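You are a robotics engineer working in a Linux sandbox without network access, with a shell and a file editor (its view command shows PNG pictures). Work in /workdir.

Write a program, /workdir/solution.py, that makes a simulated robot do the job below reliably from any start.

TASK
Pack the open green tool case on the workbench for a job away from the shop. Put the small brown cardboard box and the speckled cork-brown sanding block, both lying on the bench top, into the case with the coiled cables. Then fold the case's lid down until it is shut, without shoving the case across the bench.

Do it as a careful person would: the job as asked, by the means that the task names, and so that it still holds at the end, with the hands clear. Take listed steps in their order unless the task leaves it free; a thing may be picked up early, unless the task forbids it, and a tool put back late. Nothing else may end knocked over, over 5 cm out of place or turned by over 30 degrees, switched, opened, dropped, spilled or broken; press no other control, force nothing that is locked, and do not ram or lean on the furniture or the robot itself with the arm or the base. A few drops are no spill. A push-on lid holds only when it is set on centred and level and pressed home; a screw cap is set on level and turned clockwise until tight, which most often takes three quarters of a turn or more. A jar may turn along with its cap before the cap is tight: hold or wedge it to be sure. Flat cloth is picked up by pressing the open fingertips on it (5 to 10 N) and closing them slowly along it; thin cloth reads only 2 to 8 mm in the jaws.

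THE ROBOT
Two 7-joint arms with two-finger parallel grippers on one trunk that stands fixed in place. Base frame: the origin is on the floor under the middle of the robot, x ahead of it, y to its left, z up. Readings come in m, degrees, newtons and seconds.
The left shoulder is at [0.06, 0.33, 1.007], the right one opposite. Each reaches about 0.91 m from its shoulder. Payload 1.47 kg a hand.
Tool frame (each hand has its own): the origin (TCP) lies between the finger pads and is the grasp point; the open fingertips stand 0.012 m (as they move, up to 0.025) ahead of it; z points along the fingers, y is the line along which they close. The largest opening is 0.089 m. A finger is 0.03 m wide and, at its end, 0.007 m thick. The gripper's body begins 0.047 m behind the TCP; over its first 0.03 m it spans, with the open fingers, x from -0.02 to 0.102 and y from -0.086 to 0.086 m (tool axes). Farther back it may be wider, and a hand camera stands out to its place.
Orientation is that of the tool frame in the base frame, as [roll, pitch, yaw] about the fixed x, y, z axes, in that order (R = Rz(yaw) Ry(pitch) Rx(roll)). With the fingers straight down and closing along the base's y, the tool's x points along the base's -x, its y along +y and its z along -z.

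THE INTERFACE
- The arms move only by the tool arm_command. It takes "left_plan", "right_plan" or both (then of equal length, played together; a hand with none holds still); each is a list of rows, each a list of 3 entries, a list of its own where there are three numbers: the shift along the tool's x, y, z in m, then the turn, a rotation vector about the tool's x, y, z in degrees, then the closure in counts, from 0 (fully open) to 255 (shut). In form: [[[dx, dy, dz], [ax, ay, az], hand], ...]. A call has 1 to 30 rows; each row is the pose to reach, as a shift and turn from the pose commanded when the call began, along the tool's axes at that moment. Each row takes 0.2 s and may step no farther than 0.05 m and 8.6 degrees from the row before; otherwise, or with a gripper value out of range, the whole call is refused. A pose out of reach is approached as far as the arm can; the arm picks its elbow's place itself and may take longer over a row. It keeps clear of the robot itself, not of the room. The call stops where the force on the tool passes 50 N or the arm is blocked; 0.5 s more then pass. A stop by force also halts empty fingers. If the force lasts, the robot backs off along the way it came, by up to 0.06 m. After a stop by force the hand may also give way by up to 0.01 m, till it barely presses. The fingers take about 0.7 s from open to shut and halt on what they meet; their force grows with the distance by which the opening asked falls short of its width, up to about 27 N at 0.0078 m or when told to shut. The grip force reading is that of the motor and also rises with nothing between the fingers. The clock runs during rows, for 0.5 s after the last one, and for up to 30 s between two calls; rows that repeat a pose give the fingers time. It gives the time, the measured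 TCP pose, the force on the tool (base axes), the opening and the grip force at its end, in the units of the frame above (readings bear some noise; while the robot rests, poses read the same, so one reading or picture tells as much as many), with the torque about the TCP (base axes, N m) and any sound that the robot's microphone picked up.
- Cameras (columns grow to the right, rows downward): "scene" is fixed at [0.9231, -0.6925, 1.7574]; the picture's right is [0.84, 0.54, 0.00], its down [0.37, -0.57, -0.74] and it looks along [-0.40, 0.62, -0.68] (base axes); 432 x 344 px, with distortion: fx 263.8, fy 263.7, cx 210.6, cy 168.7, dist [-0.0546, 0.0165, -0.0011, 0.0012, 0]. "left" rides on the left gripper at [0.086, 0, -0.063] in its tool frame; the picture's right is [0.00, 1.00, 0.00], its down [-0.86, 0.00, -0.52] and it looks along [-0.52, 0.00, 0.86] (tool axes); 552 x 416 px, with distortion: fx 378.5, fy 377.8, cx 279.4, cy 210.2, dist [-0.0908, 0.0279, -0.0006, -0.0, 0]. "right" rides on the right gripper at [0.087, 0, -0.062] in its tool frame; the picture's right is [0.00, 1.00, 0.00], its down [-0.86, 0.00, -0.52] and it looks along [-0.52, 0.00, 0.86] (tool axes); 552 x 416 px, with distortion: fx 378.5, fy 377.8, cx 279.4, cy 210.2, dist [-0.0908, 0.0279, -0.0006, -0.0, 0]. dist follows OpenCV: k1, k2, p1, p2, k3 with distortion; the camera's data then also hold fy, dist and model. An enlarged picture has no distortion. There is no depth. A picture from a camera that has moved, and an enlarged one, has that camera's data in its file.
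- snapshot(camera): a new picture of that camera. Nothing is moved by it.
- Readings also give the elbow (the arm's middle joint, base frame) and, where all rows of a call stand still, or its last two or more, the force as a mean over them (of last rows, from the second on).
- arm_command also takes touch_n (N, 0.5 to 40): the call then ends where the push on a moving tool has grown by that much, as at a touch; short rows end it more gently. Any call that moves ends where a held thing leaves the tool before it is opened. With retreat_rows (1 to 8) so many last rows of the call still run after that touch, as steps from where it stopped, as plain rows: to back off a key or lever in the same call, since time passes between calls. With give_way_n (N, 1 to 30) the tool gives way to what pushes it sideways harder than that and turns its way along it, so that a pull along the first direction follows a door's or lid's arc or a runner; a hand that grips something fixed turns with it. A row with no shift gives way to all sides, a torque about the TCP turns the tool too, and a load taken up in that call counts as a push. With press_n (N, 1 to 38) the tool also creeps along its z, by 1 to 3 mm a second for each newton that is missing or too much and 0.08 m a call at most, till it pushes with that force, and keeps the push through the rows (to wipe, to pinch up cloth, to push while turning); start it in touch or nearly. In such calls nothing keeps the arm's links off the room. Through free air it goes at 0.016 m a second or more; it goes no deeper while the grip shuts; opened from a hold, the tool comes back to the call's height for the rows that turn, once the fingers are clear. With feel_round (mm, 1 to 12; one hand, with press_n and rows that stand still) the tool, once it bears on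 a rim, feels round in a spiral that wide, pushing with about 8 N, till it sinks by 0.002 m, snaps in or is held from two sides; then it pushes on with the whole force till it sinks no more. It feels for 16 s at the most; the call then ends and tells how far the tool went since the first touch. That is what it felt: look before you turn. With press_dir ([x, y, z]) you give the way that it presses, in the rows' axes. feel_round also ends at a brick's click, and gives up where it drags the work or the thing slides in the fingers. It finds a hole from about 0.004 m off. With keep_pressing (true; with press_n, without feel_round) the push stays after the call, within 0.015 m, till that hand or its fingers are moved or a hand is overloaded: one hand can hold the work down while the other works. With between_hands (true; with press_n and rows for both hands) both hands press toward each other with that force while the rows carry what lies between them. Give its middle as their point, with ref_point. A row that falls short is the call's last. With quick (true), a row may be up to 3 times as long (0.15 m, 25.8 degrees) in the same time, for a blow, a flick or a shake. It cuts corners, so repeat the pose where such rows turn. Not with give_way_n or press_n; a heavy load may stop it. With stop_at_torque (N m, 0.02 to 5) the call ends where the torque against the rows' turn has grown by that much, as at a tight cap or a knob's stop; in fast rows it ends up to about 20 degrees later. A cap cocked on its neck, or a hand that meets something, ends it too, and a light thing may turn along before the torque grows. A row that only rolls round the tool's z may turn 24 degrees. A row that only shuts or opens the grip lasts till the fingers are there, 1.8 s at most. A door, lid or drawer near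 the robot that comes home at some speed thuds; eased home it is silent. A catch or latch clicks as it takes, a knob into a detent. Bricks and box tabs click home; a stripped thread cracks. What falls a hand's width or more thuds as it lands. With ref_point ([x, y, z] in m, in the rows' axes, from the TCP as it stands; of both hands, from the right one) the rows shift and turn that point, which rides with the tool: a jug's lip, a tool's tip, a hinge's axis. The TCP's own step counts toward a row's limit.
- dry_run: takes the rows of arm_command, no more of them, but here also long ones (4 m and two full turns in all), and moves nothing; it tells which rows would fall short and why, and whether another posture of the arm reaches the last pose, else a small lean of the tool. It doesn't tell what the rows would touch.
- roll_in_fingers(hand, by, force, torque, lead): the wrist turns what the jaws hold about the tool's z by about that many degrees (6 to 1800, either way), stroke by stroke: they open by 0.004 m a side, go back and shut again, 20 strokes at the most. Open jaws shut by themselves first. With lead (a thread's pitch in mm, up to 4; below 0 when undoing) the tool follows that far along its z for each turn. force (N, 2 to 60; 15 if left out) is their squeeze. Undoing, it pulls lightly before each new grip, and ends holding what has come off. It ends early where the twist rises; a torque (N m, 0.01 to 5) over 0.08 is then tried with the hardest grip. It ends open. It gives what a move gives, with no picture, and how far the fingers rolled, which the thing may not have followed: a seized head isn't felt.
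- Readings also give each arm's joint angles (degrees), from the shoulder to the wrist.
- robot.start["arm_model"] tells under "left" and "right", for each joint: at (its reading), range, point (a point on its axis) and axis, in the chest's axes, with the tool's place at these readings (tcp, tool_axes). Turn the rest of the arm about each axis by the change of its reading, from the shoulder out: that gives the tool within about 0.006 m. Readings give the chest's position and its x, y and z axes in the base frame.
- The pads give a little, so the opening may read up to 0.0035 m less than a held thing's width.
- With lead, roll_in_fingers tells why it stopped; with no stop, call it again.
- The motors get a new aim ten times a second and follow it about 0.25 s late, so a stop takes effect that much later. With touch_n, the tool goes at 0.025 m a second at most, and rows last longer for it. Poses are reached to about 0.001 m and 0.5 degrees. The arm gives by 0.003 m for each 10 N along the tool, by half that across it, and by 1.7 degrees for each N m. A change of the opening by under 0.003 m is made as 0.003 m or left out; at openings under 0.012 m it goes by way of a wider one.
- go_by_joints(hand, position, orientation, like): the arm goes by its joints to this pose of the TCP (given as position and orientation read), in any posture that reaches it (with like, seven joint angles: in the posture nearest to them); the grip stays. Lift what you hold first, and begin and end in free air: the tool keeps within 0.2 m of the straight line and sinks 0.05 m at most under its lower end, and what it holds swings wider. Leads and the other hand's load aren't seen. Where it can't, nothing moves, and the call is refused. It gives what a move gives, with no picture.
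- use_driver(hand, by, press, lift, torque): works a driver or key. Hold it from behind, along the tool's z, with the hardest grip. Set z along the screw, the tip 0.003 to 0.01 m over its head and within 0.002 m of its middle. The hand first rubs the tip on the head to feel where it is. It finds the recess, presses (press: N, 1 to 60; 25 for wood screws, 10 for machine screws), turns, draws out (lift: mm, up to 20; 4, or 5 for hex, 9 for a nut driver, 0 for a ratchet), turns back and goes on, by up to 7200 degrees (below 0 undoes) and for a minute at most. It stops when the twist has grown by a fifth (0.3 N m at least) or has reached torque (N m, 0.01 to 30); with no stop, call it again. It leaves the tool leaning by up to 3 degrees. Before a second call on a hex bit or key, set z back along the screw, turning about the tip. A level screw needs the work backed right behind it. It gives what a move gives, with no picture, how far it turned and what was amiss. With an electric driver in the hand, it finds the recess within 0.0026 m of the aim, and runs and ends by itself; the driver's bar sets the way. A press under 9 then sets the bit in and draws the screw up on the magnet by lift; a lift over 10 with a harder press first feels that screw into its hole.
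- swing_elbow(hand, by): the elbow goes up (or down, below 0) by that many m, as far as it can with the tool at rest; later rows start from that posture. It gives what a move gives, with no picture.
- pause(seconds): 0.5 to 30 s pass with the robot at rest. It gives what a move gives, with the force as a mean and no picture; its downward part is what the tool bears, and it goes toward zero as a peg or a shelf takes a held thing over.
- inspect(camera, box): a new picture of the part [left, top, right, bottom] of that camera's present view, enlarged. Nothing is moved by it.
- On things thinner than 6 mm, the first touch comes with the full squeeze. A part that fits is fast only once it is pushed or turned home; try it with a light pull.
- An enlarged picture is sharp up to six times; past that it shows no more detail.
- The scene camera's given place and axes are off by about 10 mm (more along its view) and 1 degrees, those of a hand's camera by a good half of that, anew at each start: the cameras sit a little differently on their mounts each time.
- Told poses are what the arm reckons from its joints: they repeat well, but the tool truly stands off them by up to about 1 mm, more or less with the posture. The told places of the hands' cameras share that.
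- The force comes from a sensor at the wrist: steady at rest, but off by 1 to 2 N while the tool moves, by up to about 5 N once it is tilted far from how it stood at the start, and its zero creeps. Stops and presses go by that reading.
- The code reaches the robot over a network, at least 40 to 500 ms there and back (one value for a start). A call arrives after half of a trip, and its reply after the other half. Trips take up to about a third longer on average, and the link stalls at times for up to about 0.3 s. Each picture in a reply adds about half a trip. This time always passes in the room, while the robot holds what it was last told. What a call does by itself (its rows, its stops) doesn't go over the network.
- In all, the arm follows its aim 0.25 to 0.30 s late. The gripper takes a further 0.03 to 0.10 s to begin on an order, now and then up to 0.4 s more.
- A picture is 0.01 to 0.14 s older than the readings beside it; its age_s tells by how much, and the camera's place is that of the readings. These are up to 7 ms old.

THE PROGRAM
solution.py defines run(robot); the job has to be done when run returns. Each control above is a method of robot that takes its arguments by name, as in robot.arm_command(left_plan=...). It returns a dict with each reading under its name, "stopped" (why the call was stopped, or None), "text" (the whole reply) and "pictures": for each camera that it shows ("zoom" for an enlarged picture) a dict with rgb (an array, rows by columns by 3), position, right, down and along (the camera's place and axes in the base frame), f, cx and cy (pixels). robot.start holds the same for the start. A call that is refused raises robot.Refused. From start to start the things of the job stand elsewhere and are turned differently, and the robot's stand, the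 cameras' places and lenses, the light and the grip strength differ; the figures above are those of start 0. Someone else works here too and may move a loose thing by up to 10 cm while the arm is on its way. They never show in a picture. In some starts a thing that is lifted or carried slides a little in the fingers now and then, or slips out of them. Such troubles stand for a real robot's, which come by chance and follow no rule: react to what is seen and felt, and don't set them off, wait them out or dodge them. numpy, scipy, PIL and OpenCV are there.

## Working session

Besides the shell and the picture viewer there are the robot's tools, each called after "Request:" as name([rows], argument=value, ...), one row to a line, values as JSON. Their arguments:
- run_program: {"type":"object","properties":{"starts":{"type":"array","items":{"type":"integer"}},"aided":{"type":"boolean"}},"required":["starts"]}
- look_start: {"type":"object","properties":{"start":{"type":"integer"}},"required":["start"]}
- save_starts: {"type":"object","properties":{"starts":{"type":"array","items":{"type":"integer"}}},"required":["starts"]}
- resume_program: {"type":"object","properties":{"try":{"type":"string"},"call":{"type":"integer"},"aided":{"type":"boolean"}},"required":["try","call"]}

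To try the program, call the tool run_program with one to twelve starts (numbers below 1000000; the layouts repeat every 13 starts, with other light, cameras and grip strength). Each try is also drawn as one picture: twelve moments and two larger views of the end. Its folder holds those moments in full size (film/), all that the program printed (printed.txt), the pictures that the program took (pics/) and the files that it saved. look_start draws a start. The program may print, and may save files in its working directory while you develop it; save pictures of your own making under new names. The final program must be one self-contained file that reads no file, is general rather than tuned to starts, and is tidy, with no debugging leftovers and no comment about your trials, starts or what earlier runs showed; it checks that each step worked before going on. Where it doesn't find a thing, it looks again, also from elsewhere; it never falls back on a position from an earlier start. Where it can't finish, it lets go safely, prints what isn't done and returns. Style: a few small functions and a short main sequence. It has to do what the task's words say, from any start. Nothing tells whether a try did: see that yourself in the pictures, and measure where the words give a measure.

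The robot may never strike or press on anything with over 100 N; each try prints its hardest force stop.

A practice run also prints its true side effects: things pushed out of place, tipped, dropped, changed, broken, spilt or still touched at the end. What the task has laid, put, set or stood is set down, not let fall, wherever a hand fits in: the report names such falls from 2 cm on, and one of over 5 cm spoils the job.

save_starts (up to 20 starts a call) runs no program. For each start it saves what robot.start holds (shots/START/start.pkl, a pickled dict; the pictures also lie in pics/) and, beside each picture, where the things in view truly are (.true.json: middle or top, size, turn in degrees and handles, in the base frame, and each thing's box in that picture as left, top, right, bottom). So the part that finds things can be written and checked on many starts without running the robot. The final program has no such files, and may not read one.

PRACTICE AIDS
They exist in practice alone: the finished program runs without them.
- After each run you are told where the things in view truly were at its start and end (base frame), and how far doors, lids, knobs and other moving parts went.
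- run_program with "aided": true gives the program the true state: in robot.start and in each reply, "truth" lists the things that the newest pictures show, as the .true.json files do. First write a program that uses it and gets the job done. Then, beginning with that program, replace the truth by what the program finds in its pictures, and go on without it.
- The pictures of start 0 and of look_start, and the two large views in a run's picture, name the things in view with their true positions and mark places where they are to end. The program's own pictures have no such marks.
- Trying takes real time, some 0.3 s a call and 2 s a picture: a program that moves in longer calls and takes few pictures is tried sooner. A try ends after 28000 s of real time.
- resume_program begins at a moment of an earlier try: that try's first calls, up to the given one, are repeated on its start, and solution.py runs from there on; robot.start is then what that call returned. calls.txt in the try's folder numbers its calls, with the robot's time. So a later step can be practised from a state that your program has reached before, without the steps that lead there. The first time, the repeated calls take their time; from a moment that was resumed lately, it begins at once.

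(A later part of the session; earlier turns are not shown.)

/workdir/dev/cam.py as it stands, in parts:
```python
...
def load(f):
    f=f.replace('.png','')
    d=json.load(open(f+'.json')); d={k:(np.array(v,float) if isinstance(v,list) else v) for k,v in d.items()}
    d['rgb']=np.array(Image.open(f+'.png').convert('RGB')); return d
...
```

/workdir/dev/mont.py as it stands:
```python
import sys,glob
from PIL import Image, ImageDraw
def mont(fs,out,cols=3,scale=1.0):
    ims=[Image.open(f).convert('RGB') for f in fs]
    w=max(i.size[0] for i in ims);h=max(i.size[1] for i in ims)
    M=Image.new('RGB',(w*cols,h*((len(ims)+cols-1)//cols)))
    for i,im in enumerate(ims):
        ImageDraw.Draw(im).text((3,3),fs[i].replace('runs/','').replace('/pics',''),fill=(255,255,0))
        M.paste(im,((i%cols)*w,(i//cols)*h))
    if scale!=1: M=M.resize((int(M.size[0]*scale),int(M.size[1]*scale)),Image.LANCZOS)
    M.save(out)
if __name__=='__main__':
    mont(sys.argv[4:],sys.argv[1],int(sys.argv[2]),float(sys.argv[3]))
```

Request:
run_program(starts=[0,1,2,3,4,5,6,8,9,10], aided=true)

```text
start 0: the program ran to its end; ended at 104 s after 63 calls; force stops 0; side effects: carton was dropped, not set down; cardboard box was let fall 5 cm into its place; sanding block was let fall 3 cm into its place; picture: runs/014_start0/film.png
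truly, at the start (base frame, m): cardboard box middle [0.691, -0.45, 0.882], turned -171.0 degrees; small tool case top [0.64, 0.085, 0.868], turned 0.0 degrees; sanding block middle [0.581, -0.283, 0.875], turned -175.0 degrees; small tool case lid middle [0.64, 0.316, 1.071], turned to 105.0 degrees (shut 0.0, open 105.0)
truly, at the end (base frame, m): cardboard box middle [0.638, -0.153, 0.882], turned -88.0 degrees; small tool case top [0.64, 0.085, 0.868], turned 0.0 degrees; sanding block middle [0.641, -0.126, 0.925], turned -91.0 degrees; small tool case lid middle [0.64, 0.316, 1.071], turned to 105.0 degrees (shut 0.0, open 105.0); small tool case left latch middle [0.548, -0.095, 0.905], slid to 0.023 (shut 0.0, open 0.023); small tool case right latch middle [0.731, -0.095, 0.905], slid to 0.023 (shut 0.0, open 0.023); tied cable middle [0.584, 0.028, 0.875], turned 13.0 degrees; rechargeable battery middle [0.789, -0.177, 0.884], turned -90.0 degrees; rechargeable battery middle [0.79, -0.205, 0.884], turned -90.0 degrees; rechargeable battery middle [0.788, -0.233, 0.884], turned -90.0 degrees; rechargeable battery middle [0.789, -0.263, 0.884], turned -90.0 degrees; small tool case middle [0.64, 0.068, 0.887], turned 0.0 degrees; tied cable middle [0.696, 0.028, 0.875], turned 156.0 degrees
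truly, parts that move: small tool case lid turns from 0 (shut) to 105 (open) degrees: 105 at the start, 105 to 105 on the way, 105 at the end; small tool case left latch slides from 0 (shut) to 23 (open) mm: 23 at the start, 23 to 23 on the way, 23 at the end; small tool case right latch slides from 0 (shut) to 23 (open) mm: 23 at the start, 23 to 23 on the way, 23 at the end; battery tester test key slides from 0 (shut) to 3 (open) mm: -0 at the start, -0 to -0 on the way, -0 at the end; battery charger drain key slides from 0 (shut) to 3 (open) mm: -0 at the start, -0 to -0 on the way, -0 at the end; bench drawer marked drivers slides from 0 (shut) to 464 (open) mm: 0 at the start, 0 to 0 on the way, 0 at the end

start 1: the program ran to its end; ended at 108 s after 63 calls; force stops 0; side effects: carton tipped; carton was dropped, not set down; cardboard box was let fall 7 cm into its place; picture: runs/014_start1/film.png
truly, at the start (base frame, m): cardboard box middle [0.509, -0.327, 0.882], turned 97.0 degrees; small tool case top [0.59, 0.035, 0.868], turned 0.0 degrees; sanding block middle [0.622, -0.442, 0.875], turned -121.0 degrees; small tool case lid middle [0.59, 0.266, 1.071], turned to 105.0 degrees (shut 0.0, open 105.0)
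truly, at the end (base frame, m): cardboard box middle [0.588, -0.19, 0.895], turned 1.0 degrees; small tool case top [0.59, 0.035, 0.868], turned 0.0 degrees; sanding block middle [0.589, -0.064, 0.905], turned -90.0 degrees; small tool case lid middle [0.59, 0.266, 1.071], turned to 105.0 degrees (shut 0.0, open 105.0); small tool case left latch middle [0.498, -0.145, 0.905], slid to 0.023 (shut 0.0, open 0.023); small tool case right latch middle [0.681, -0.145, 0.905], slid to 0.023 (shut 0.0, open 0.023); rechargeable battery middle [0.739, -0.227, 0.884], turned -90.0 degrees; rechargeable battery middle [0.74, -0.255, 0.884], turned -90.0 degrees; rechargeable battery middle [0.738, -0.283, 0.884], turned -90.0 degrees; tied cable middle [0.522, 0.005, 0.875], turned 38.0 degrees; rechargeable battery middle [0.739, -0.313, 0.884], turned -90.0 degrees; small tool case middle [0.59, 0.018, 0.887], turned 0.0 degrees; tied cable middle [0.656, 0.004, 0.875], turned 135.0 degrees
truly, parts that move: small tool case lid turns from 0 (shut) to 105 (open) degrees: 105 at the start, 105 to 105 on the way, 105 at the end; small tool case left latch slides from 0 (shut) to 23 (open) mm: 23 at the start, 23 to 23 on the way, 23 at the end; small tool case right latch slides from 0 (shut) to 23 (open) mm: 23 at the start, 23 to 23 on the way, 23 at the end; battery tester test key slides from 0 (shut) to 3 (open) mm: -0 at the start, -0 to -0 on the way, -0 at the end; battery charger drain key slides from 0 (shut) to 3 (open) mm: -0 at the start, -0 to -0 on the way, -0 at the end; cordless driver trigger slides from 0 (shut) to 8 (open) mm: -0 at the start, -0 to -0 on the way, -0 at the end; bench drawer marked drivers slides from 0 (shut) to 464 (open) mm: 0 at the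 start, 0 to 0 on the way, 0 at the end

start 2: the program ran to its end; ended at 139 s after 83 calls; force stops 0; side effects: carton was dropped, not set down; cardboard box was let fall 8 cm into its place; sanding block was let fall 3 cm into its place; picture: runs/014_start2/film.png
truly, at the start (base frame, m): cardboard box middle [0.592, -0.301, 0.882], turned 80.0 degrees; small tool case top [0.69, 0.085, 0.868], turned 0.0 degrees; sanding block middle [0.721, -0.21, 0.875], turned 27.0 degrees; small tool case lid middle [0.69, 0.316, 1.071], turned to 105.0 degrees (shut 0.0, open 105.0)
truly, at the end (base frame, m): cardboard box middle [0.691, -0.152, 0.882], turned 97.0 degrees; small tool case top [0.69, 0.085, 0.868], turned 0.0 degrees; sanding block middle [0.691, -0.085, 0.928], turned 95.0 degrees; small tool case lid middle [0.69, 0.316, 1.071], turned to 105.0 degrees (shut 0.0, open 105.0); small tool case left latch middle [0.598, -0.095, 0.905], slid to 0.023 (shut 0.0, open 0.023); small tool case right latch middle [0.781, -0.095, 0.905], slid to 0.023 (shut 0.0, open 0.023); tied cable middle [0.634, 0.028, 0.875], turned 13.0 degrees; rechargeable battery middle [0.839, -0.177, 0.884], turned -90.0 degrees; rechargeable battery middle [0.84, -0.205, 0.884], turned -90.0 degrees; rechargeable battery middle [0.838, -0.233, 0.884], turned -90.0 degrees; rechargeable battery middle [0.839, -0.263, 0.884], turned -90.0 degrees; small tool case middle [0.69, 0.068, 0.887], turned 0.0 degrees; tied cable middle [0.746, 0.028, 0.875], turned 156.0 degrees
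truly, parts that move: small tool case lid turns from 0 (shut) to 105 (open) degrees: 105 at the start, 105 to 105 on the way, 105 at the end; small tool case left latch slides from 0 (shut) to 23 (open) mm: 23 at the start, 23 to 23 on the way, 23 at the end; small tool case right latch slides from 0 (shut) to 23 (open) mm: 23 at the start, 23 to 23 on the way, 23 at the end; battery tester test key slides from 0 (shut) to 3 (open) mm: -0 at the start, -0 to -0 on the way, -0 at the end; battery charger drain key slides from 0 (shut) to 3 (open) mm: -0 at the start, -0 to -0 on the way, -0 at the end; bench drawer marked drivers slides from 0 (shut) to 464 (open) mm: 0 at the start, 0 to 0 on the way, 0 at the end

start 3: the program crashed; ended at 145 s after 71 calls; force stops 0; side effects: carton tipped; carton was dropped, not set down; cardboard box was let fall 7 cm into its place; picture: runs/014_start3/film.png
truly, at the start (base frame, m): cardboard box middle [0.601, -0.196, 0.882], turned -170.0 degrees; small tool case top [0.64, 0.085, 0.868], turned 0.0 degrees; sanding block middle [0.659, -0.341, 0.875], turned 91.0 degrees; small tool case lid middle [0.64, 0.316, 1.071], turned to 105.0 degrees (shut 0.0, open 105.0)
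truly, at the end (base frame, m): cardboard box middle [0.652, -0.162, 0.895], turned -105.0 degrees; small tool case top [0.64, 0.085, 0.868], turned 0.0 degrees; sanding block middle [0.659, -0.341, 0.875], turned 91.0 degrees; small tool case lid middle [0.64, 0.316, 1.071], turned to 105.0 degrees (shut 0.0, open 105.0); rechargeable battery middle [0.789, -0.263, 0.884], turned -90.0 degrees; rechargeable battery middle [0.788, -0.233, 0.884], turned -90.0 degrees; rechargeable battery middle [0.79, -0.205, 0.884], turned -90.0 degrees; battery charger drain key middle [0.862, -0.415, 0.887], slid to -0.0 (shut 0.0, open 0.003); rechargeable battery middle [0.789, -0.177, 0.884], turned -90.0 degrees; battery charger middle [0.89, -0.38, 0.886], turned -90.0 degrees; battery tester test key middle [0.883, -0.24, 0.885], slid to -0.0 (shut 0.0, open 0.003); small tool case right latch middle [0.731, -0.095, 0.905], slid to 0.023 (shut 0.0, open 0.023); small tool case left latch middle [0.548, -0.095, 0.905], slid to 0.023 (shut 0.0, open 0.023); battery tester middle [0.9, -0.22, 0.885], turned -90.0 degrees; orange-banded battery pack middle [0.782, -0.6, 0.885], turned -90.0 degrees; hard disk middle [0.96, -0.507, 0.884], turned 98.0 degrees
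truly, parts that move: small tool case lid turns from 0 (shut) to 105 (open) degrees: 105 at the start, 105 to 105 on the way, 105 at the end; small tool case left latch slides from 0 (shut) to 23 (open) mm: 23 at the start, 23 to 23 on the way, 23 at the end; small tool case right latch slides from 0 (shut) to 23 (open) mm: 23 at the start, 23 to 23 on the way, 23 at the end; battery tester test key slides from 0 (shut) to 3 (open) mm: -0 at the start, -0 to -0 on the way, -0 at the end; battery charger drain key slides from 0 (shut) to 3 (open) mm: -0 at the start, -0 to -0 on the way, -0 at the end; bench drawer marked drivers slides from 0 (shut) to 464 (open) mm: 0 at the start, 0 to 0 on the way, 0 at the end
Traceback (most recent call last):
  File "solution.py", line 512, in run
    _, y, z = case.local(grasp.at)
                         ^^^^^^^^
AttributeError: 'NoneType' object has no attribute 'at'

start 4: the program ran to its end; ended at 147 s after 69 calls; force stops 0; side effects: carton tipped; sanding block was dropped, not set down; carton was dropped, not set down; cardboard box was let fall 6 cm into its place; sanding block was let fall 8 cm into its place; picture: runs/014_start4/film.png
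truly, at the start (base frame, m): cardboard box middle [0.574, -0.186, 0.882], turned 29.0 degrees; small tool case top [0.64, 0.085, 0.868], turned 0.0 degrees; sanding block middle [0.63, -0.474, 0.875], turned 33.0 degrees; small tool case lid middle [0.64, 0.316, 1.071], turned to 105.0 degrees (shut 0.0, open 105.0)
truly, at the end (base frame, m): cardboard box middle [0.637, -0.032, 0.909], turned 90.0 degrees; small tool case top [0.64, 0.085, 0.868], turned 0.0 degrees; sanding block middle [0.653, -0.184, 0.875], turned 89.0 degrees; small tool case lid middle [0.64, 0.316, 1.071], turned to 105.0 degrees (shut 0.0, open 105.0); small tool case left latch middle [0.548, -0.095, 0.905], slid to 0.023 (shut 0.0, open 0.023); small tool case right latch middle [0.731, -0.095, 0.905], slid to 0.023 (shut 0.0, open 0.023); tied cable middle [0.584, 0.029, 0.875], turned 13.0 degrees; rechargeable battery middle [0.789, -0.177, 0.884], turned -90.0 degrees; rechargeable battery middle [0.79, -0.205, 0.884], turned -90.0 degrees; rechargeable battery middle [0.788, -0.233, 0.884], turned -90.0 degrees; rechargeable battery middle [0.789, -0.263, 0.884], turned -90.0 degrees; small tool case middle [0.64, 0.068, 0.887], turned 0.0 degrees; tied cable middle [0.696, 0.028, 0.875], turned 156.0 degrees
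truly, parts that move: small tool case lid turns from 0 (shut) to 105 (open) degrees: 105 at the start, 105 to 105 on the way, 105 at the end; small tool case left latch slides from 0 (shut) to 23 (open) mm: 23 at the start, 23 to 23 on the way, 23 at the end; small tool case right latch slides from 0 (shut) to 23 (open) mm: 23 at the start, 23 to 23 on the way, 23 at the end; battery tester test key slides from 0 (shut) to 3 (open) mm: -0 at the start, -0 to -0 on the way, -0 at the end; battery charger drain key slides from 0 (shut) to 3 (open) mm: -0 at the start, -0 to -0 on the way, -0 at the end; cordless driver trigger slides from 0 (shut) to 8 (open) mm: -0 at the start, -0 to -0 on the way, -0 at the end; bench drawer marked drivers slides from 0 (shut) to 464 (open) mm: 0 at the start, 0 to 0 on the way, 0 at the end

start 5: the program ran to its end; ended at 104 s after 63 calls; force stops 0; side effects: carton tipped; carton was dropped, not set down; sanding block was dropped, not set down; cardboard box was let fall 6 cm into its place; sanding block was let fall 8 cm into its place; picture: runs/014_start5/film.png
truly, at the start (base frame, m): cardboard box middle [0.614, -0.393, 0.882], turned 127.0 degrees; small tool case top [0.59, 0.085, 0.868], turned 0.0 degrees; sanding block middle [0.66, -0.208, 0.875], turned 59.0 degrees; small tool case lid middle [0.59, 0.316, 1.071], turned to 105.0 degrees (shut 0.0, open 105.0)
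truly, at the end (base frame, m): cardboard box middle [0.591, -0.031, 0.909], turned 83.0 degrees; small tool case top [0.59, 0.085, 0.868], turned 0.0 degrees; sanding block middle [0.598, -0.171, 0.875], turned 99.0 degrees; small tool case lid middle [0.59, 0.316, 1.071], turned to 105.0 degrees (shut 0.0, open 105.0); small tool case left latch middle [0.498, -0.095, 0.905], slid to 0.023 (shut 0.0, open 0.023); small tool case right latch middle [0.681, -0.095, 0.905], slid to 0.023 (shut 0.0, open 0.023); tied cable middle [0.534, 0.028, 0.875], turned 13.0 degrees; rechargeable battery middle [0.739, -0.177, 0.884], turned -90.0 degrees; rechargeable battery middle [0.74, -0.205, 0.884], turned -90.0 degrees; rechargeable battery middle [0.738, -0.233, 0.884], turned -90.0 degrees; rechargeable battery middle [0.739, -0.263, 0.884], turned -90.0 degrees; small tool case middle [0.59, 0.068, 0.887], turned 0.0 degrees; tied cable middle [0.646, 0.028, 0.875], turned 156.0 degrees
truly, parts that move: small tool case lid turns from 0 (shut) to 105 (open) degrees: 105 at the start, 105 to 105 on the way, 105 at the end; small tool case left latch slides from 0 (shut) to 23 (open) mm: 23 at the start, 23 to 23 on the way, 23 at the end; small tool case right latch slides from 0 (shut) to 23 (open) mm: 23 at the start, 23 to 23 on the way, 23 at the end; battery tester test key slides from 0 (shut) to 3 (open) mm: -0 at the start, -0 to -0 on the way, -0 at the end; battery charger drain key slides from 0 (shut) to 3 (open) mm: -0 at the start, -0 to -0 on the way, -0 at the end; bench drawer marked drivers slides from 0 (shut) to 464 (open) mm: 0 at the start, 0 to 0 on the way, 0 at the end

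start 6: the program crashed; ended at 164 s after 81 calls; force stops 0; side effects: carton tipped; carton was dropped, not set down; cardboard box was let fall 7 cm into its place; picture: runs/014_start6/film.png
truly, at the start (base frame, m): cardboard box middle [0.585, -0.33, 0.882], turned 122.0 degrees; small tool case top [0.64, 0.085, 0.868], turned 0.0 degrees; sanding block middle [0.684, -0.372, 0.875], turned -84.0 degrees; small tool case lid middle [0.64, 0.316, 1.071], turned to 105.0 degrees (shut 0.0, open 105.0)
truly, at the end (base frame, m): cardboard box middle [0.659, -0.178, 0.895], turned -2.0 degrees; small tool case top [0.64, 0.085, 0.868], turned 0.0 degrees; sanding block middle [0.684, -0.372, 0.875], turned -84.0 degrees; small tool case lid middle [0.64, 0.316, 1.071], turned to 105.0 degrees (shut 0.0, open 105.0); rechargeable battery middle [0.789, -0.263, 0.884], turned -90.0 degrees; rechargeable battery middle [0.788, -0.233, 0.884], turned -90.0 degrees; battery charger drain key middle [0.862, -0.415, 0.887], slid to -0.0 (shut 0.0, open 0.003); rechargeable battery middle [0.79, -0.205, 0.884], turned -90.0 degrees; battery charger middle [0.89, -0.38, 0.886], turned -90.0 degrees; rechargeable battery middle [0.789, -0.177, 0.884], turned -90.0 degrees; battery tester test key middle [0.883, -0.24, 0.885], slid to -0.0 (shut 0.0, open 0.003); battery tester middle [0.9, -0.22, 0.885], turned -90.0 degrees; small tool case right latch middle [0.731, -0.095, 0.905], slid to 0.023 (shut 0.0, open 0.023); small tool case left latch middle [0.548, -0.095, 0.905], slid to 0.023 (shut 0.0, open 0.023); cordless driver middle [0.867, -0.615, 0.885], turned -90.0 degrees; hard disk middle [0.96, -0.507, 0.884], turned 98.0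 degrees
truly, parts that move: small tool case lid turns from 0 (shut) to 105 (open) degrees: 105 at the start, 105 to 105 on the way, 105 at the end; small tool case left latch slides from 0 (shut) to 23 (open) mm: 23 at the start, 23 to 23 on the way, 23 at the end; small tool case right latch slides from 0 (shut) to 23 (open) mm: 23 at the start, 23 to 23 on the way, 23 at the end; battery tester test key slides from 0 (shut) to 3 (open) mm: -0 at the start, -0 to -0 on the way, -0 at the end; battery charger drain key slides from 0 (shut) to 3 (open) mm: -0 at the start, -0 to -0 on the way, -0 at the end; bench drawer marked drivers slides from 0 (shut) to 464 (open) mm: 0 at the start, 0 to 0 on the way, 0 at the end
Traceback (most recent call last):
  File "solution.py", line 512, in run
    _, y, z = case.local(grasp.at)
                         ^^^^^^^^
AttributeError: 'NoneType' object has no attribute 'at'

start 8: the program ran to its end; ended at 104 s after 65 calls; force stops 0; side effects: carton tipped; carton was dropped, not set down; cardboard box was let fall 7 cm into its place; sanding block was let fall 2 cm into its place; picture: runs/014_start8/film.png
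truly, at the start (base frame, m): cardboard box middle [0.683, -0.293, 0.882], turned 90.0 degrees; small tool case top [0.64, 0.035, 0.868], turned 0.0 degrees; sanding block middle [0.747, -0.433, 0.875], turned -149.0 degrees; small tool case lid middle [0.64, 0.266, 1.071], turned to 105.0 degrees (shut 0.0, open 105.0)
truly, at the end (base frame, m): cardboard box middle [0.665, -0.231, 0.895], turned 117.0 degrees; small tool case top [0.64, 0.035, 0.868], turned 0.0 degrees; sanding block middle [0.638, -0.136, 0.928], turned -87.0 degrees; small tool case lid middle [0.64, 0.266, 1.071], turned to 105.0 degrees (shut 0.0, open 105.0); small tool case left latch middle [0.548, -0.145, 0.905], slid to 0.023 (shut 0.0, open 0.023); small tool case right latch middle [0.731, -0.145, 0.905], slid to 0.023 (shut 0.0, open 0.023); tied cable middle [0.584, -0.022, 0.875], turned 13.0 degrees; rechargeable battery middle [0.789, -0.227, 0.884], turned -90.0 degrees; rechargeable battery middle [0.79, -0.255, 0.884], turned -90.0 degrees; rechargeable battery middle [0.788, -0.283, 0.884], turned -90.0 degrees; rechargeable battery middle [0.789, -0.313, 0.884], turned -90.0 degrees; small tool case middle [0.64, 0.018, 0.887], turned 0.0 degrees; tied cable middle [0.696, -0.022, 0.875], turned 156.0 degrees
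truly, parts that move: small tool case lid turns from 0 (shut) to 105 (open) degrees: 105 at the start, 105 to 105 on the way, 105 at the end; small tool case left latch slides from 0 (shut) to 23 (open) mm: 23 at the start, 23 to 23 on the way, 23 at the end; small tool case right latch slides from 0 (shut) to 23 (open) mm: 23 at the start, 23 to 23 on the way, 23 at the end; battery tester test key slides from 0 (shut) to 3 (open) mm: -0 at the start, -0 to -0 on the way, -0 at the end; battery charger drain key slides from 0 (shut) to 3 (open) mm: -0 at the start, -0 to -0 on the way, -0 at the end; bench drawer marked drivers slides from 0 (shut) to 464 (open) mm: 0 at the start, 0 to 0 on the way, 0 at the end

start 9: the program crashed; ended at 149 s after 75 calls; force stops 0; side effects: carton was dropped, not set down; cardboard box was let fall 8 cm into its place; picture: runs/014_start9/film.png
truly, at the start (base frame, m): cardboard box middle [0.672, -0.335, 0.882], turned 137.0 degrees; small tool case top [0.59, 0.135, 0.868], turned 0.0 degrees; sanding block middle [0.487, -0.169, 0.875], turned -89.0 degrees; small tool case lid middle [0.59, 0.366, 1.071], turned to 105.0 degrees (shut 0.0, open 105.0)
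truly, at the end (base frame, m): cardboard box middle [0.574, -0.112, 0.882], turned -159.0 degrees; small tool case top [0.59, 0.135, 0.868], turned 0.0 degrees; sanding block middle [0.487, -0.169, 0.875], turned -89.0 degrees; small tool case lid middle [0.59, 0.366, 1.071], turned to 105.0 degrees (shut 0.0, open 105.0); small tool case left latch middle [0.498, -0.045, 0.905], slid to 0.023 (shut 0.0, open 0.023); small tool case right latch middle [0.681, -0.045, 0.905], slid to 0.023 (shut 0.0, open 0.023); rechargeable battery middle [0.738, -0.183, 0.884], turned -90.0 degrees; rechargeable battery middle [0.74, -0.155, 0.884], turned -90.0 degrees; rechargeable battery middle [0.739, -0.213, 0.884], turned -90.0 degrees; rechargeable battery middle [0.739, -0.127, 0.884], turned -90.0 degrees; tied cable middle [0.534, 0.078, 0.875], turned 13.0 degrees; small tool case middle [0.59, 0.118, 0.887], turned 0.0 degrees; tied cable middle [0.646, 0.078, 0.875], turned 156.0 degrees; battery tester test key middle [0.833, -0.19, 0.885], slid to -0.0 (shut 0.0, open 0.003); battery tester middle [0.85, -0.17, 0.885], turned -90.0 degrees; battery charger drain key middle [0.812, -0.365, 0.887], slid to -0.0 (shut 0.0, open 0.003)
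truly, parts that move: small tool case lid turns from 0 (shut) to 105 (open) degrees: 105 at the start, 105 to 105 on the way, 105 at the end; small tool case left latch slides from 0 (shut) to 23 (open) mm: 23 at the start, 23 to 23 on the way, 23 at the end; small tool case right latch slides from 0 (shut) to 23 (open) mm: 23 at the start, 23 to 23 on the way, 23 at the end; battery tester test key slides from 0 (shut) to 3 (open) mm: -0 at the start, -0 to -0 on the way, -0 at the end; battery charger drain key slides from 0 (shut) to 3 (open) mm: -0 at the start, -0 to -0 on the way, -0 at the end; bench drawer marked drivers slides from 0 (shut) to 464 (open) mm: 0 at the start, 0 to 0 on the way, 0 at the end
Traceback (most recent call last):
  File "solution.py", line 512, in run
    _, y, z = case.local(grasp.at)
                         ^^^^^^^^
AttributeError: 'NoneType' object has no attribute 'at'

start 10: the program ran to its end; ended at 117 s after 63 calls; force stops 0; side effects: sanding block tipped; carton tipped; sanding block was let fall 4 cm into its place; picture: runs/014_start10/film.png
truly, at the start (base frame, m): cardboard box middle [0.607, -0.406, 0.882], turned -178.0 degrees; small tool case top [0.59, 0.085, 0.868], turned 0.0 degrees; sanding block middle [0.551, -0.213, 0.875], turned -60.0 degrees; small tool case lid middle [0.59, 0.316, 1.071], turned to 105.0 degrees (shut 0.0, open 105.0)
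truly, at the end (base frame, m): cardboard box middle [0.632, -0.132, 0.895], turned -29.0 degrees; small tool case top [0.59, 0.085, 0.868], turned 0.0 degrees; sanding block middle [0.591, -0.046, 0.915], turned -94.0 degrees; small tool case lid middle [0.59, 0.316, 1.071], turned to 105.0 degrees (shut 0.0, open 105.0); small tool case left latch middle [0.498, -0.095, 0.905], slid to 0.023 (shut 0.0, open 0.023); small tool case right latch middle [0.681, -0.095, 0.905], slid to 0.023 (shut 0.0, open 0.023); tied cable middle [0.533, 0.031, 0.875], turned 16.0 degrees; rechargeable battery middle [0.739, -0.177, 0.884], turned -90.0 degrees; rechargeable battery middle [0.74, -0.205, 0.884], turned -90.0 degrees; rechargeable battery middle [0.738, -0.233, 0.884], turned -90.0 degrees; rechargeable battery middle [0.739, -0.263, 0.884], turned -90.0 degrees; small tool case middle [0.59, 0.068, 0.887], turned 0.0 degrees; tied cable middle [0.646, 0.028, 0.875], turned 156.0 degrees
truly, parts that move: small tool case lid turns from 0 (shut) to 105 (open) degrees: 105 at the start, 105 to 105 on the way, 105 at the end; small tool case left latch slides from 0 (shut) to 23 (open) mm: 23 at the start, 23 to 23 on the way, 23 at the end; small tool case right latch slides from 0 (shut) to 23 (open) mm: 23 at the start, 23 to 23 on the way, 23 at the end; battery tester test key slides from 0 (shut) to 3 (open) mm: -0 at the start, -0 to -0 on the way, -0 at the end; battery charger drain key slides from 0 (shut) to 3 (open) mm: -0 at the start, -0 to -0 on the way, -0 at the end; cordless driver trigger slides from 0 (shut) to 8 (open) mm: -0 at the start, -0 to -0 on the way, -0 at the end; bench drawer marked drivers slides from 0 (shut) to 464 (open) mm: 0 at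 the start, 0 to 0 on the way, 0 at the end
```

```bash
cd /workdir && tail -22 runs/014_start3/calls.txt | cut -c1-220; python - <<'E'
import pickle,glob,cv2,numpy as np
ims=[]
for f in sorted(glob.glob('/workdir/runs/014_*/drops.pkl')):
    for d in pickle.load(open(f,'rb')):
        t=[t for s in d['shots'] for t in (s[1] or []) if t['name']==d['item']]
        c=d['case'][0]
        print(f.split('/')[-2][4:],d['item'][:4],'%.3f'%d['want'],d['ok'],d['size'][1], (np.round(np.array(t[0]['centre'])-[c[0],c[1],0],3),t[0]['yaw'],t[0]['tilt']) if t else None)
        im=d['shots'][1][0]['rgb'][40:330,110:470,::-1].copy()
        cv2.putText(im,f.split('/')[-2][4:]+d['item'][:4],(3,14),0,0.5,(0,255,255))
        ims.append(im)
while len(ims)%5: ims.append(ims[0]*0)
cv2.imwrite('/workdir/pics/m2.png',np.vstack([np.hstack(ims[i:i+5]) for i in range(0,len(ims),5)]))
E
```

```text
50 99.7 s arm_command
51 100.0 s snapshot
52 105.2 s arm_command
53 105.6 s snapshot
54 108.2 s arm_command
55 111.7 s arm_command
56 112.0 s snapshot
57 115.6 s arm_command
58 117.0 s arm_command
59 118.5 s arm_command
60 120.6 s arm_command
61 124.2 s arm_command
62 124.5 s snapshot
63 129.8 s arm_command
64 130.1 s snapshot
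65 132.8 s arm_command
66 136.3 s arm_command
67 136.7 s snapshot
68 140.3 s arm_command
69 141.7 s arm_command
70 143.2 s arm_command
71 145.2 s arm_command
start0 card -0.223 True 0.06 (array([-0.002, -0.236,  0.882]), -88.0, 0)
start0 sand -0.178 True 0.062 (array([ 0.001, -0.209,  0.925]), -91.0, 5)
start1 sand -0.130 True 0.062 (array([-0.   , -0.163,  0.928]), -90.0, 3)
start1 card -0.146 True 0.06 (array([-0.001, -0.224,  0.895]), 1.0, 90)
start10 card -0.168 True 0.06 (array([-0.001, -0.245,  0.895]), 0.0, 90)
start10 sand -0.144 True 0.062 (array([ 0.001, -0.129,  0.915]), -94.0, 39)
start2 card -0.207 True 0.06 (array([-0.   , -0.244,  0.882]), 95.0, 0)
start2 sand -0.147 True 0.062 (array([ 0.001, -0.168,  0.928]), 95.0, 3)
start3 card -0.183 True 0.06 (array([ 0.012, -0.246,  0.895]), -105.0, 90)
start4 card -0.113 True 0.06 (array([-0.003, -0.116,  0.909]), 91.0, 47)
start4 sand -0.154 True 0.062 (array([ 0.013, -0.268,  0.875]), 89.0, 0)
start5 card -0.101 True 0.06 (array([ 0.001, -0.115,  0.909]), 83.0, 51)
start5 sand -0.229 True 0.062 (array([ 0.008, -0.255,  0.875]), 99.0, 0)
start6 card -0.231 True 0.06 (array([ 0.019, -0.262,  0.895]), -2.0, 90)
start8 sand -0.149 True 0.062 (array([-0.001, -0.173,  0.928]), -90.0, 3)
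start8 card -0.212 True 0.06 (array([ 0.026, -0.265,  0.895]), 117.0, 90)
start9 card -0.227 True 0.07 (array([-0.016, -0.246,  0.882]), -159.0, 0)
```

View /workdir/pics/m2.png

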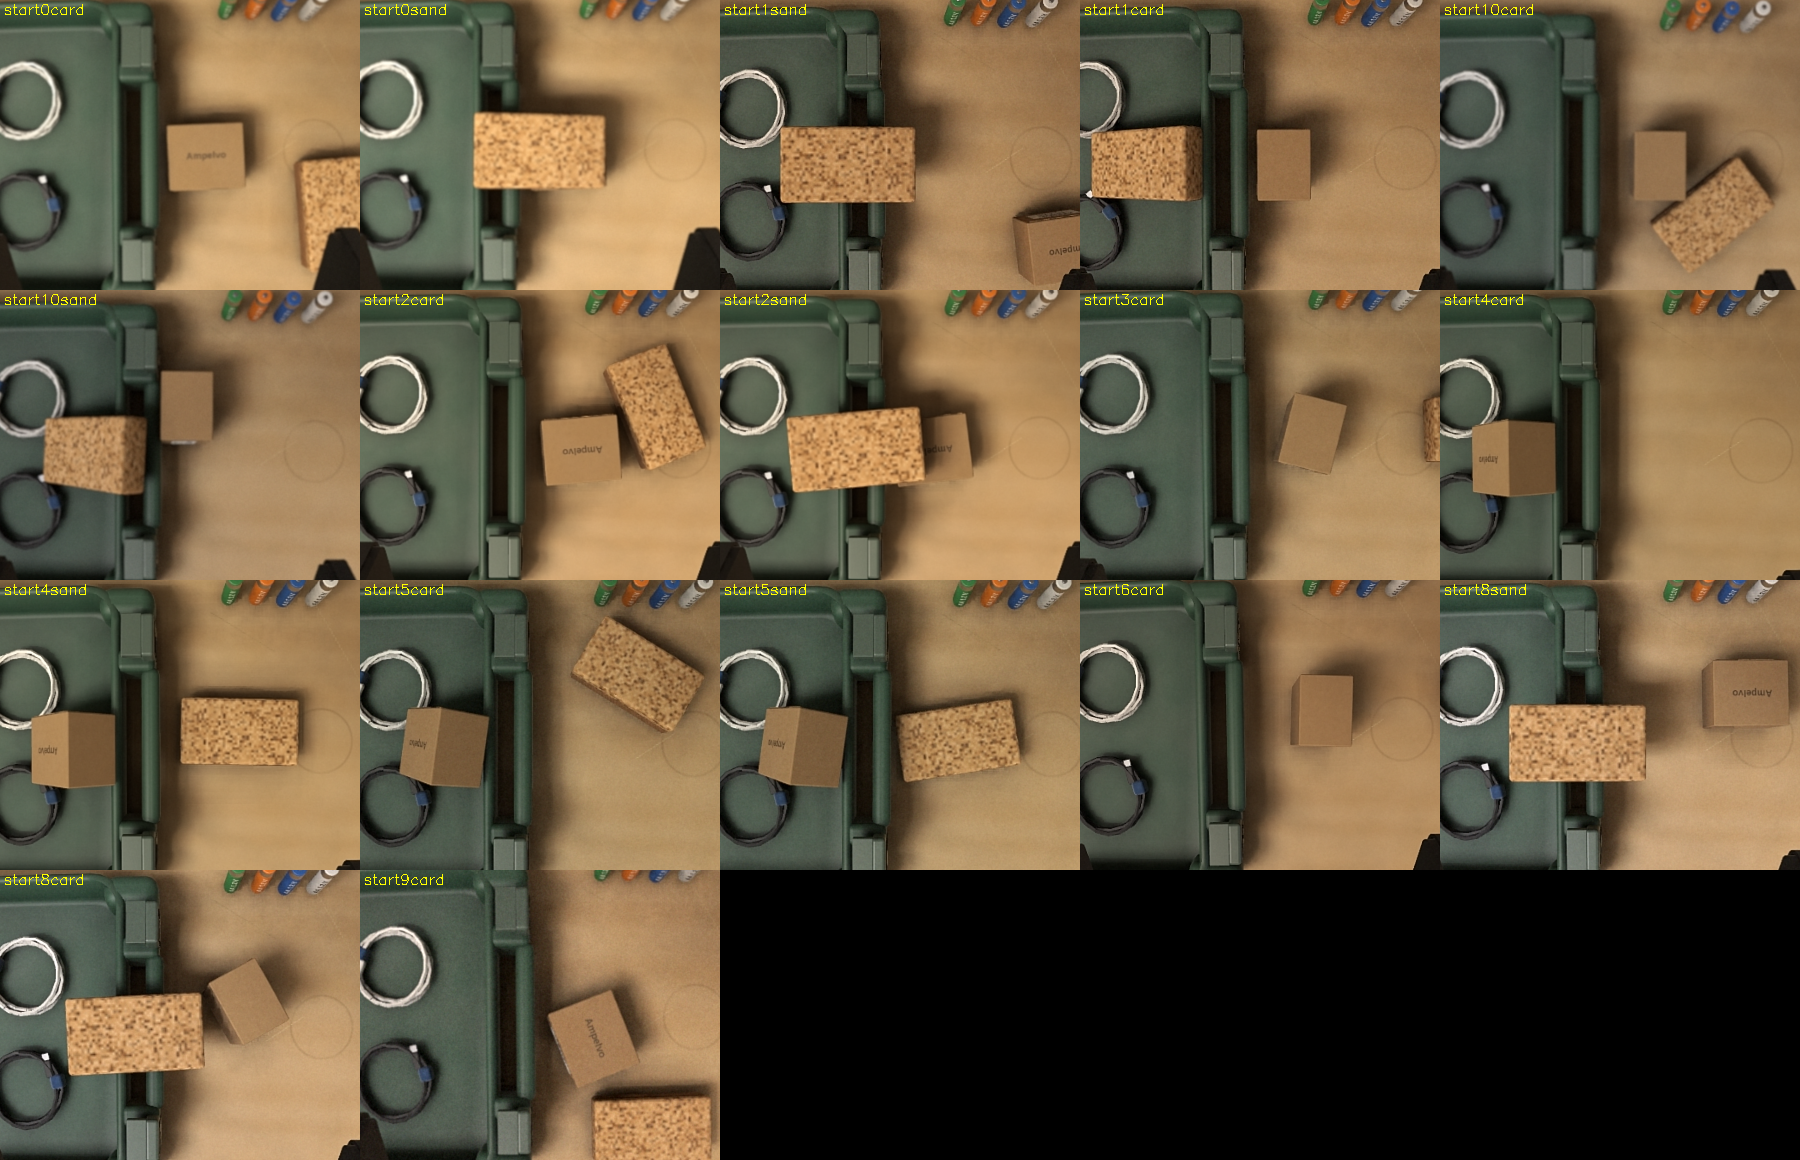

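```bash
cd /workdir && ls runs/014_start3/pics | grep png | tail -8 | tr '\n' ' '; python dev/mont.py pics/m3.png 3 0.8 $(ls runs/014_start3/pics/*right.png | tail -3) $(ls runs/014_start9/pics/*right.png | tail -3) $(ls runs/014_start6/pics/*right.png | tail -3); tail -9 runs/014_start9/calls.txt | tr '\n' ';'
```

```text
054_right.png 058_right.png 066_right.png 069_right.png 073_right.png 080_right.png 083_right.png 086_right.png 67 133.6 s arm_command;68 133.8 s snapshot;69 136.6 s arm_command;70 140.1 s arm_command;71 140.4 s snapshot;72 143.9 s arm_command;73 145.6 s arm_command;74 147.2 s arm_command;75 149.0 s arm_command;
```

View /workdir/pics/m3.png

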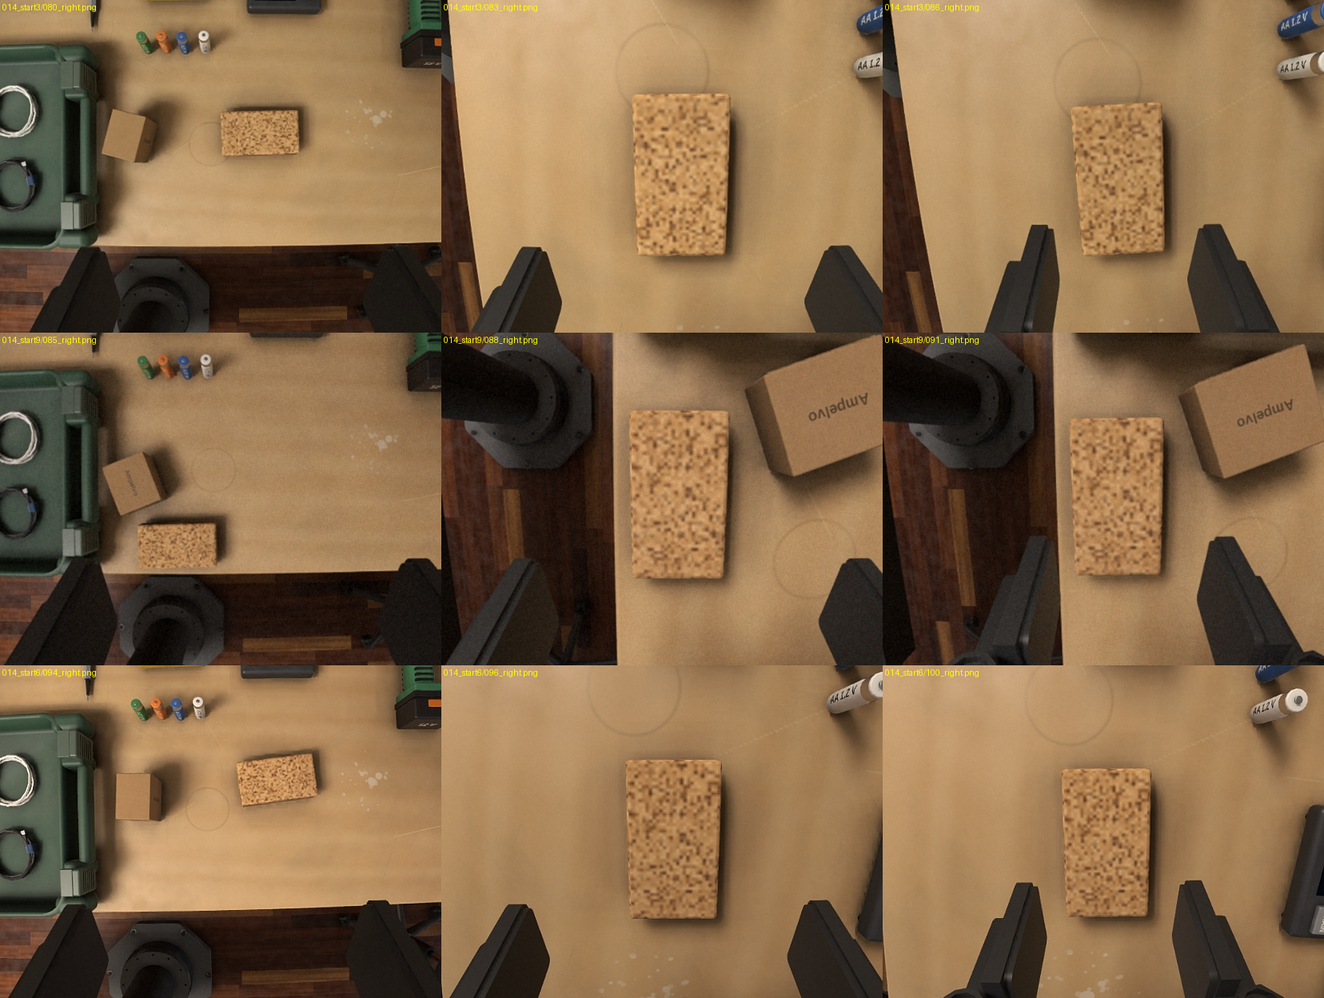

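```bash
cd /workdir && cp dev/main.py dev/main_v1.py && cp dev/main.py solution.py && ls runs/014_*/drops.pkl | wc -l && python - <<'E'
import pickle,numpy as np,cv2,glob
d=pickle.load(open('/workdir/runs/008_start1/log.pkl','rb'))
print(type(d), len(d)); x=d[0] if isinstance(d,list) else d
def sh(x,n=0):
    if isinstance(x,dict): return {k:sh(v,n+1) if n<1 else type(v).__name__ for k,v in list(x.items())[:12]}
    if isinstance(x,(list,tuple)): return [sh(v,n+1) for v in x[:4]] if n<2 else type(x).__name__
    return type(x).__name__ if not isinstance(x,(str,float,int)) else x
print(sh(x)); print([e[0] for e in d] if isinstance(d,list) and isinstance(d[0],tuple) else '')
c=pickle.load(open('/workdir/dev/cal.pkl','rb')); print(type(c), sh(c) if not isinstance(c,dict) else list(c.items())[:1])
print(cv2.__version__)
ims=[]
for f in sorted(glob.glob('/workdir/runs/014_*/drops.pkl')):
    for d in pickle.load(open(f,'rb')):
        if d['item'][0]=='c' and f.split('/')[-2][9:] in ('1','10','3','6','8','4'):
            im=d['shots'][2][0]['rgb'][0:230,160:400,::-1].copy(); im2=d['shots'][4][0]['rgb'][60:290,110:350,::-1].copy()
            cv2.putText(im,f.split('/')[-2][4:],(3,14),0,0.5,(0,255,255)); ims.append(np.vstack([im,im2]))
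cv2.imwrite('/workdir/pics/m4.png',np.hstack(ims))
E
```

```text
10
<class 'list'> 25
{'tag': 'start', 'pic': {'position': 'ndarray', 'right': 'ndarray', 'down': 'ndarray', 'along': 'ndarray', 'f': 'float', 'cx': 'float', 'cy': 'float', 'fy': 'float', 'dist': 'ndarray', 'model': 'str', 'age_s': 'float', 'rgb': 'ndarray'}, 'truth': [{'name': 'str', 'centre': 'list', 'size': 'list', 'yaw': 'float', 'tilt': 'int', 'foot_top_z': 'list'}, {'name': 'str', 'top': 'list', 'size': 'list', 'yaw': 'float'}, {'name': 'str', 'centre': 'list', 'size': 'list', 'yaw': 'float', 'tilt': 'int', 'foot_top_z': 'list'}, {'name': 'str', 'centre': 'list', 'handles': 'list', 'moves': 'str', 'axis': 'list', 'pivot': 'list', 'now': 'float', 'shut_open': 'list'}], 'pose': ['ndarray', 'ndarray'], 'width': 0.089}

<class 'dict'> [(1, array([-0.00099213, -0.00431706,  0.00287578, -0.00458129, -0.00628851,
       -0.00208498]))]
4.12.0
```

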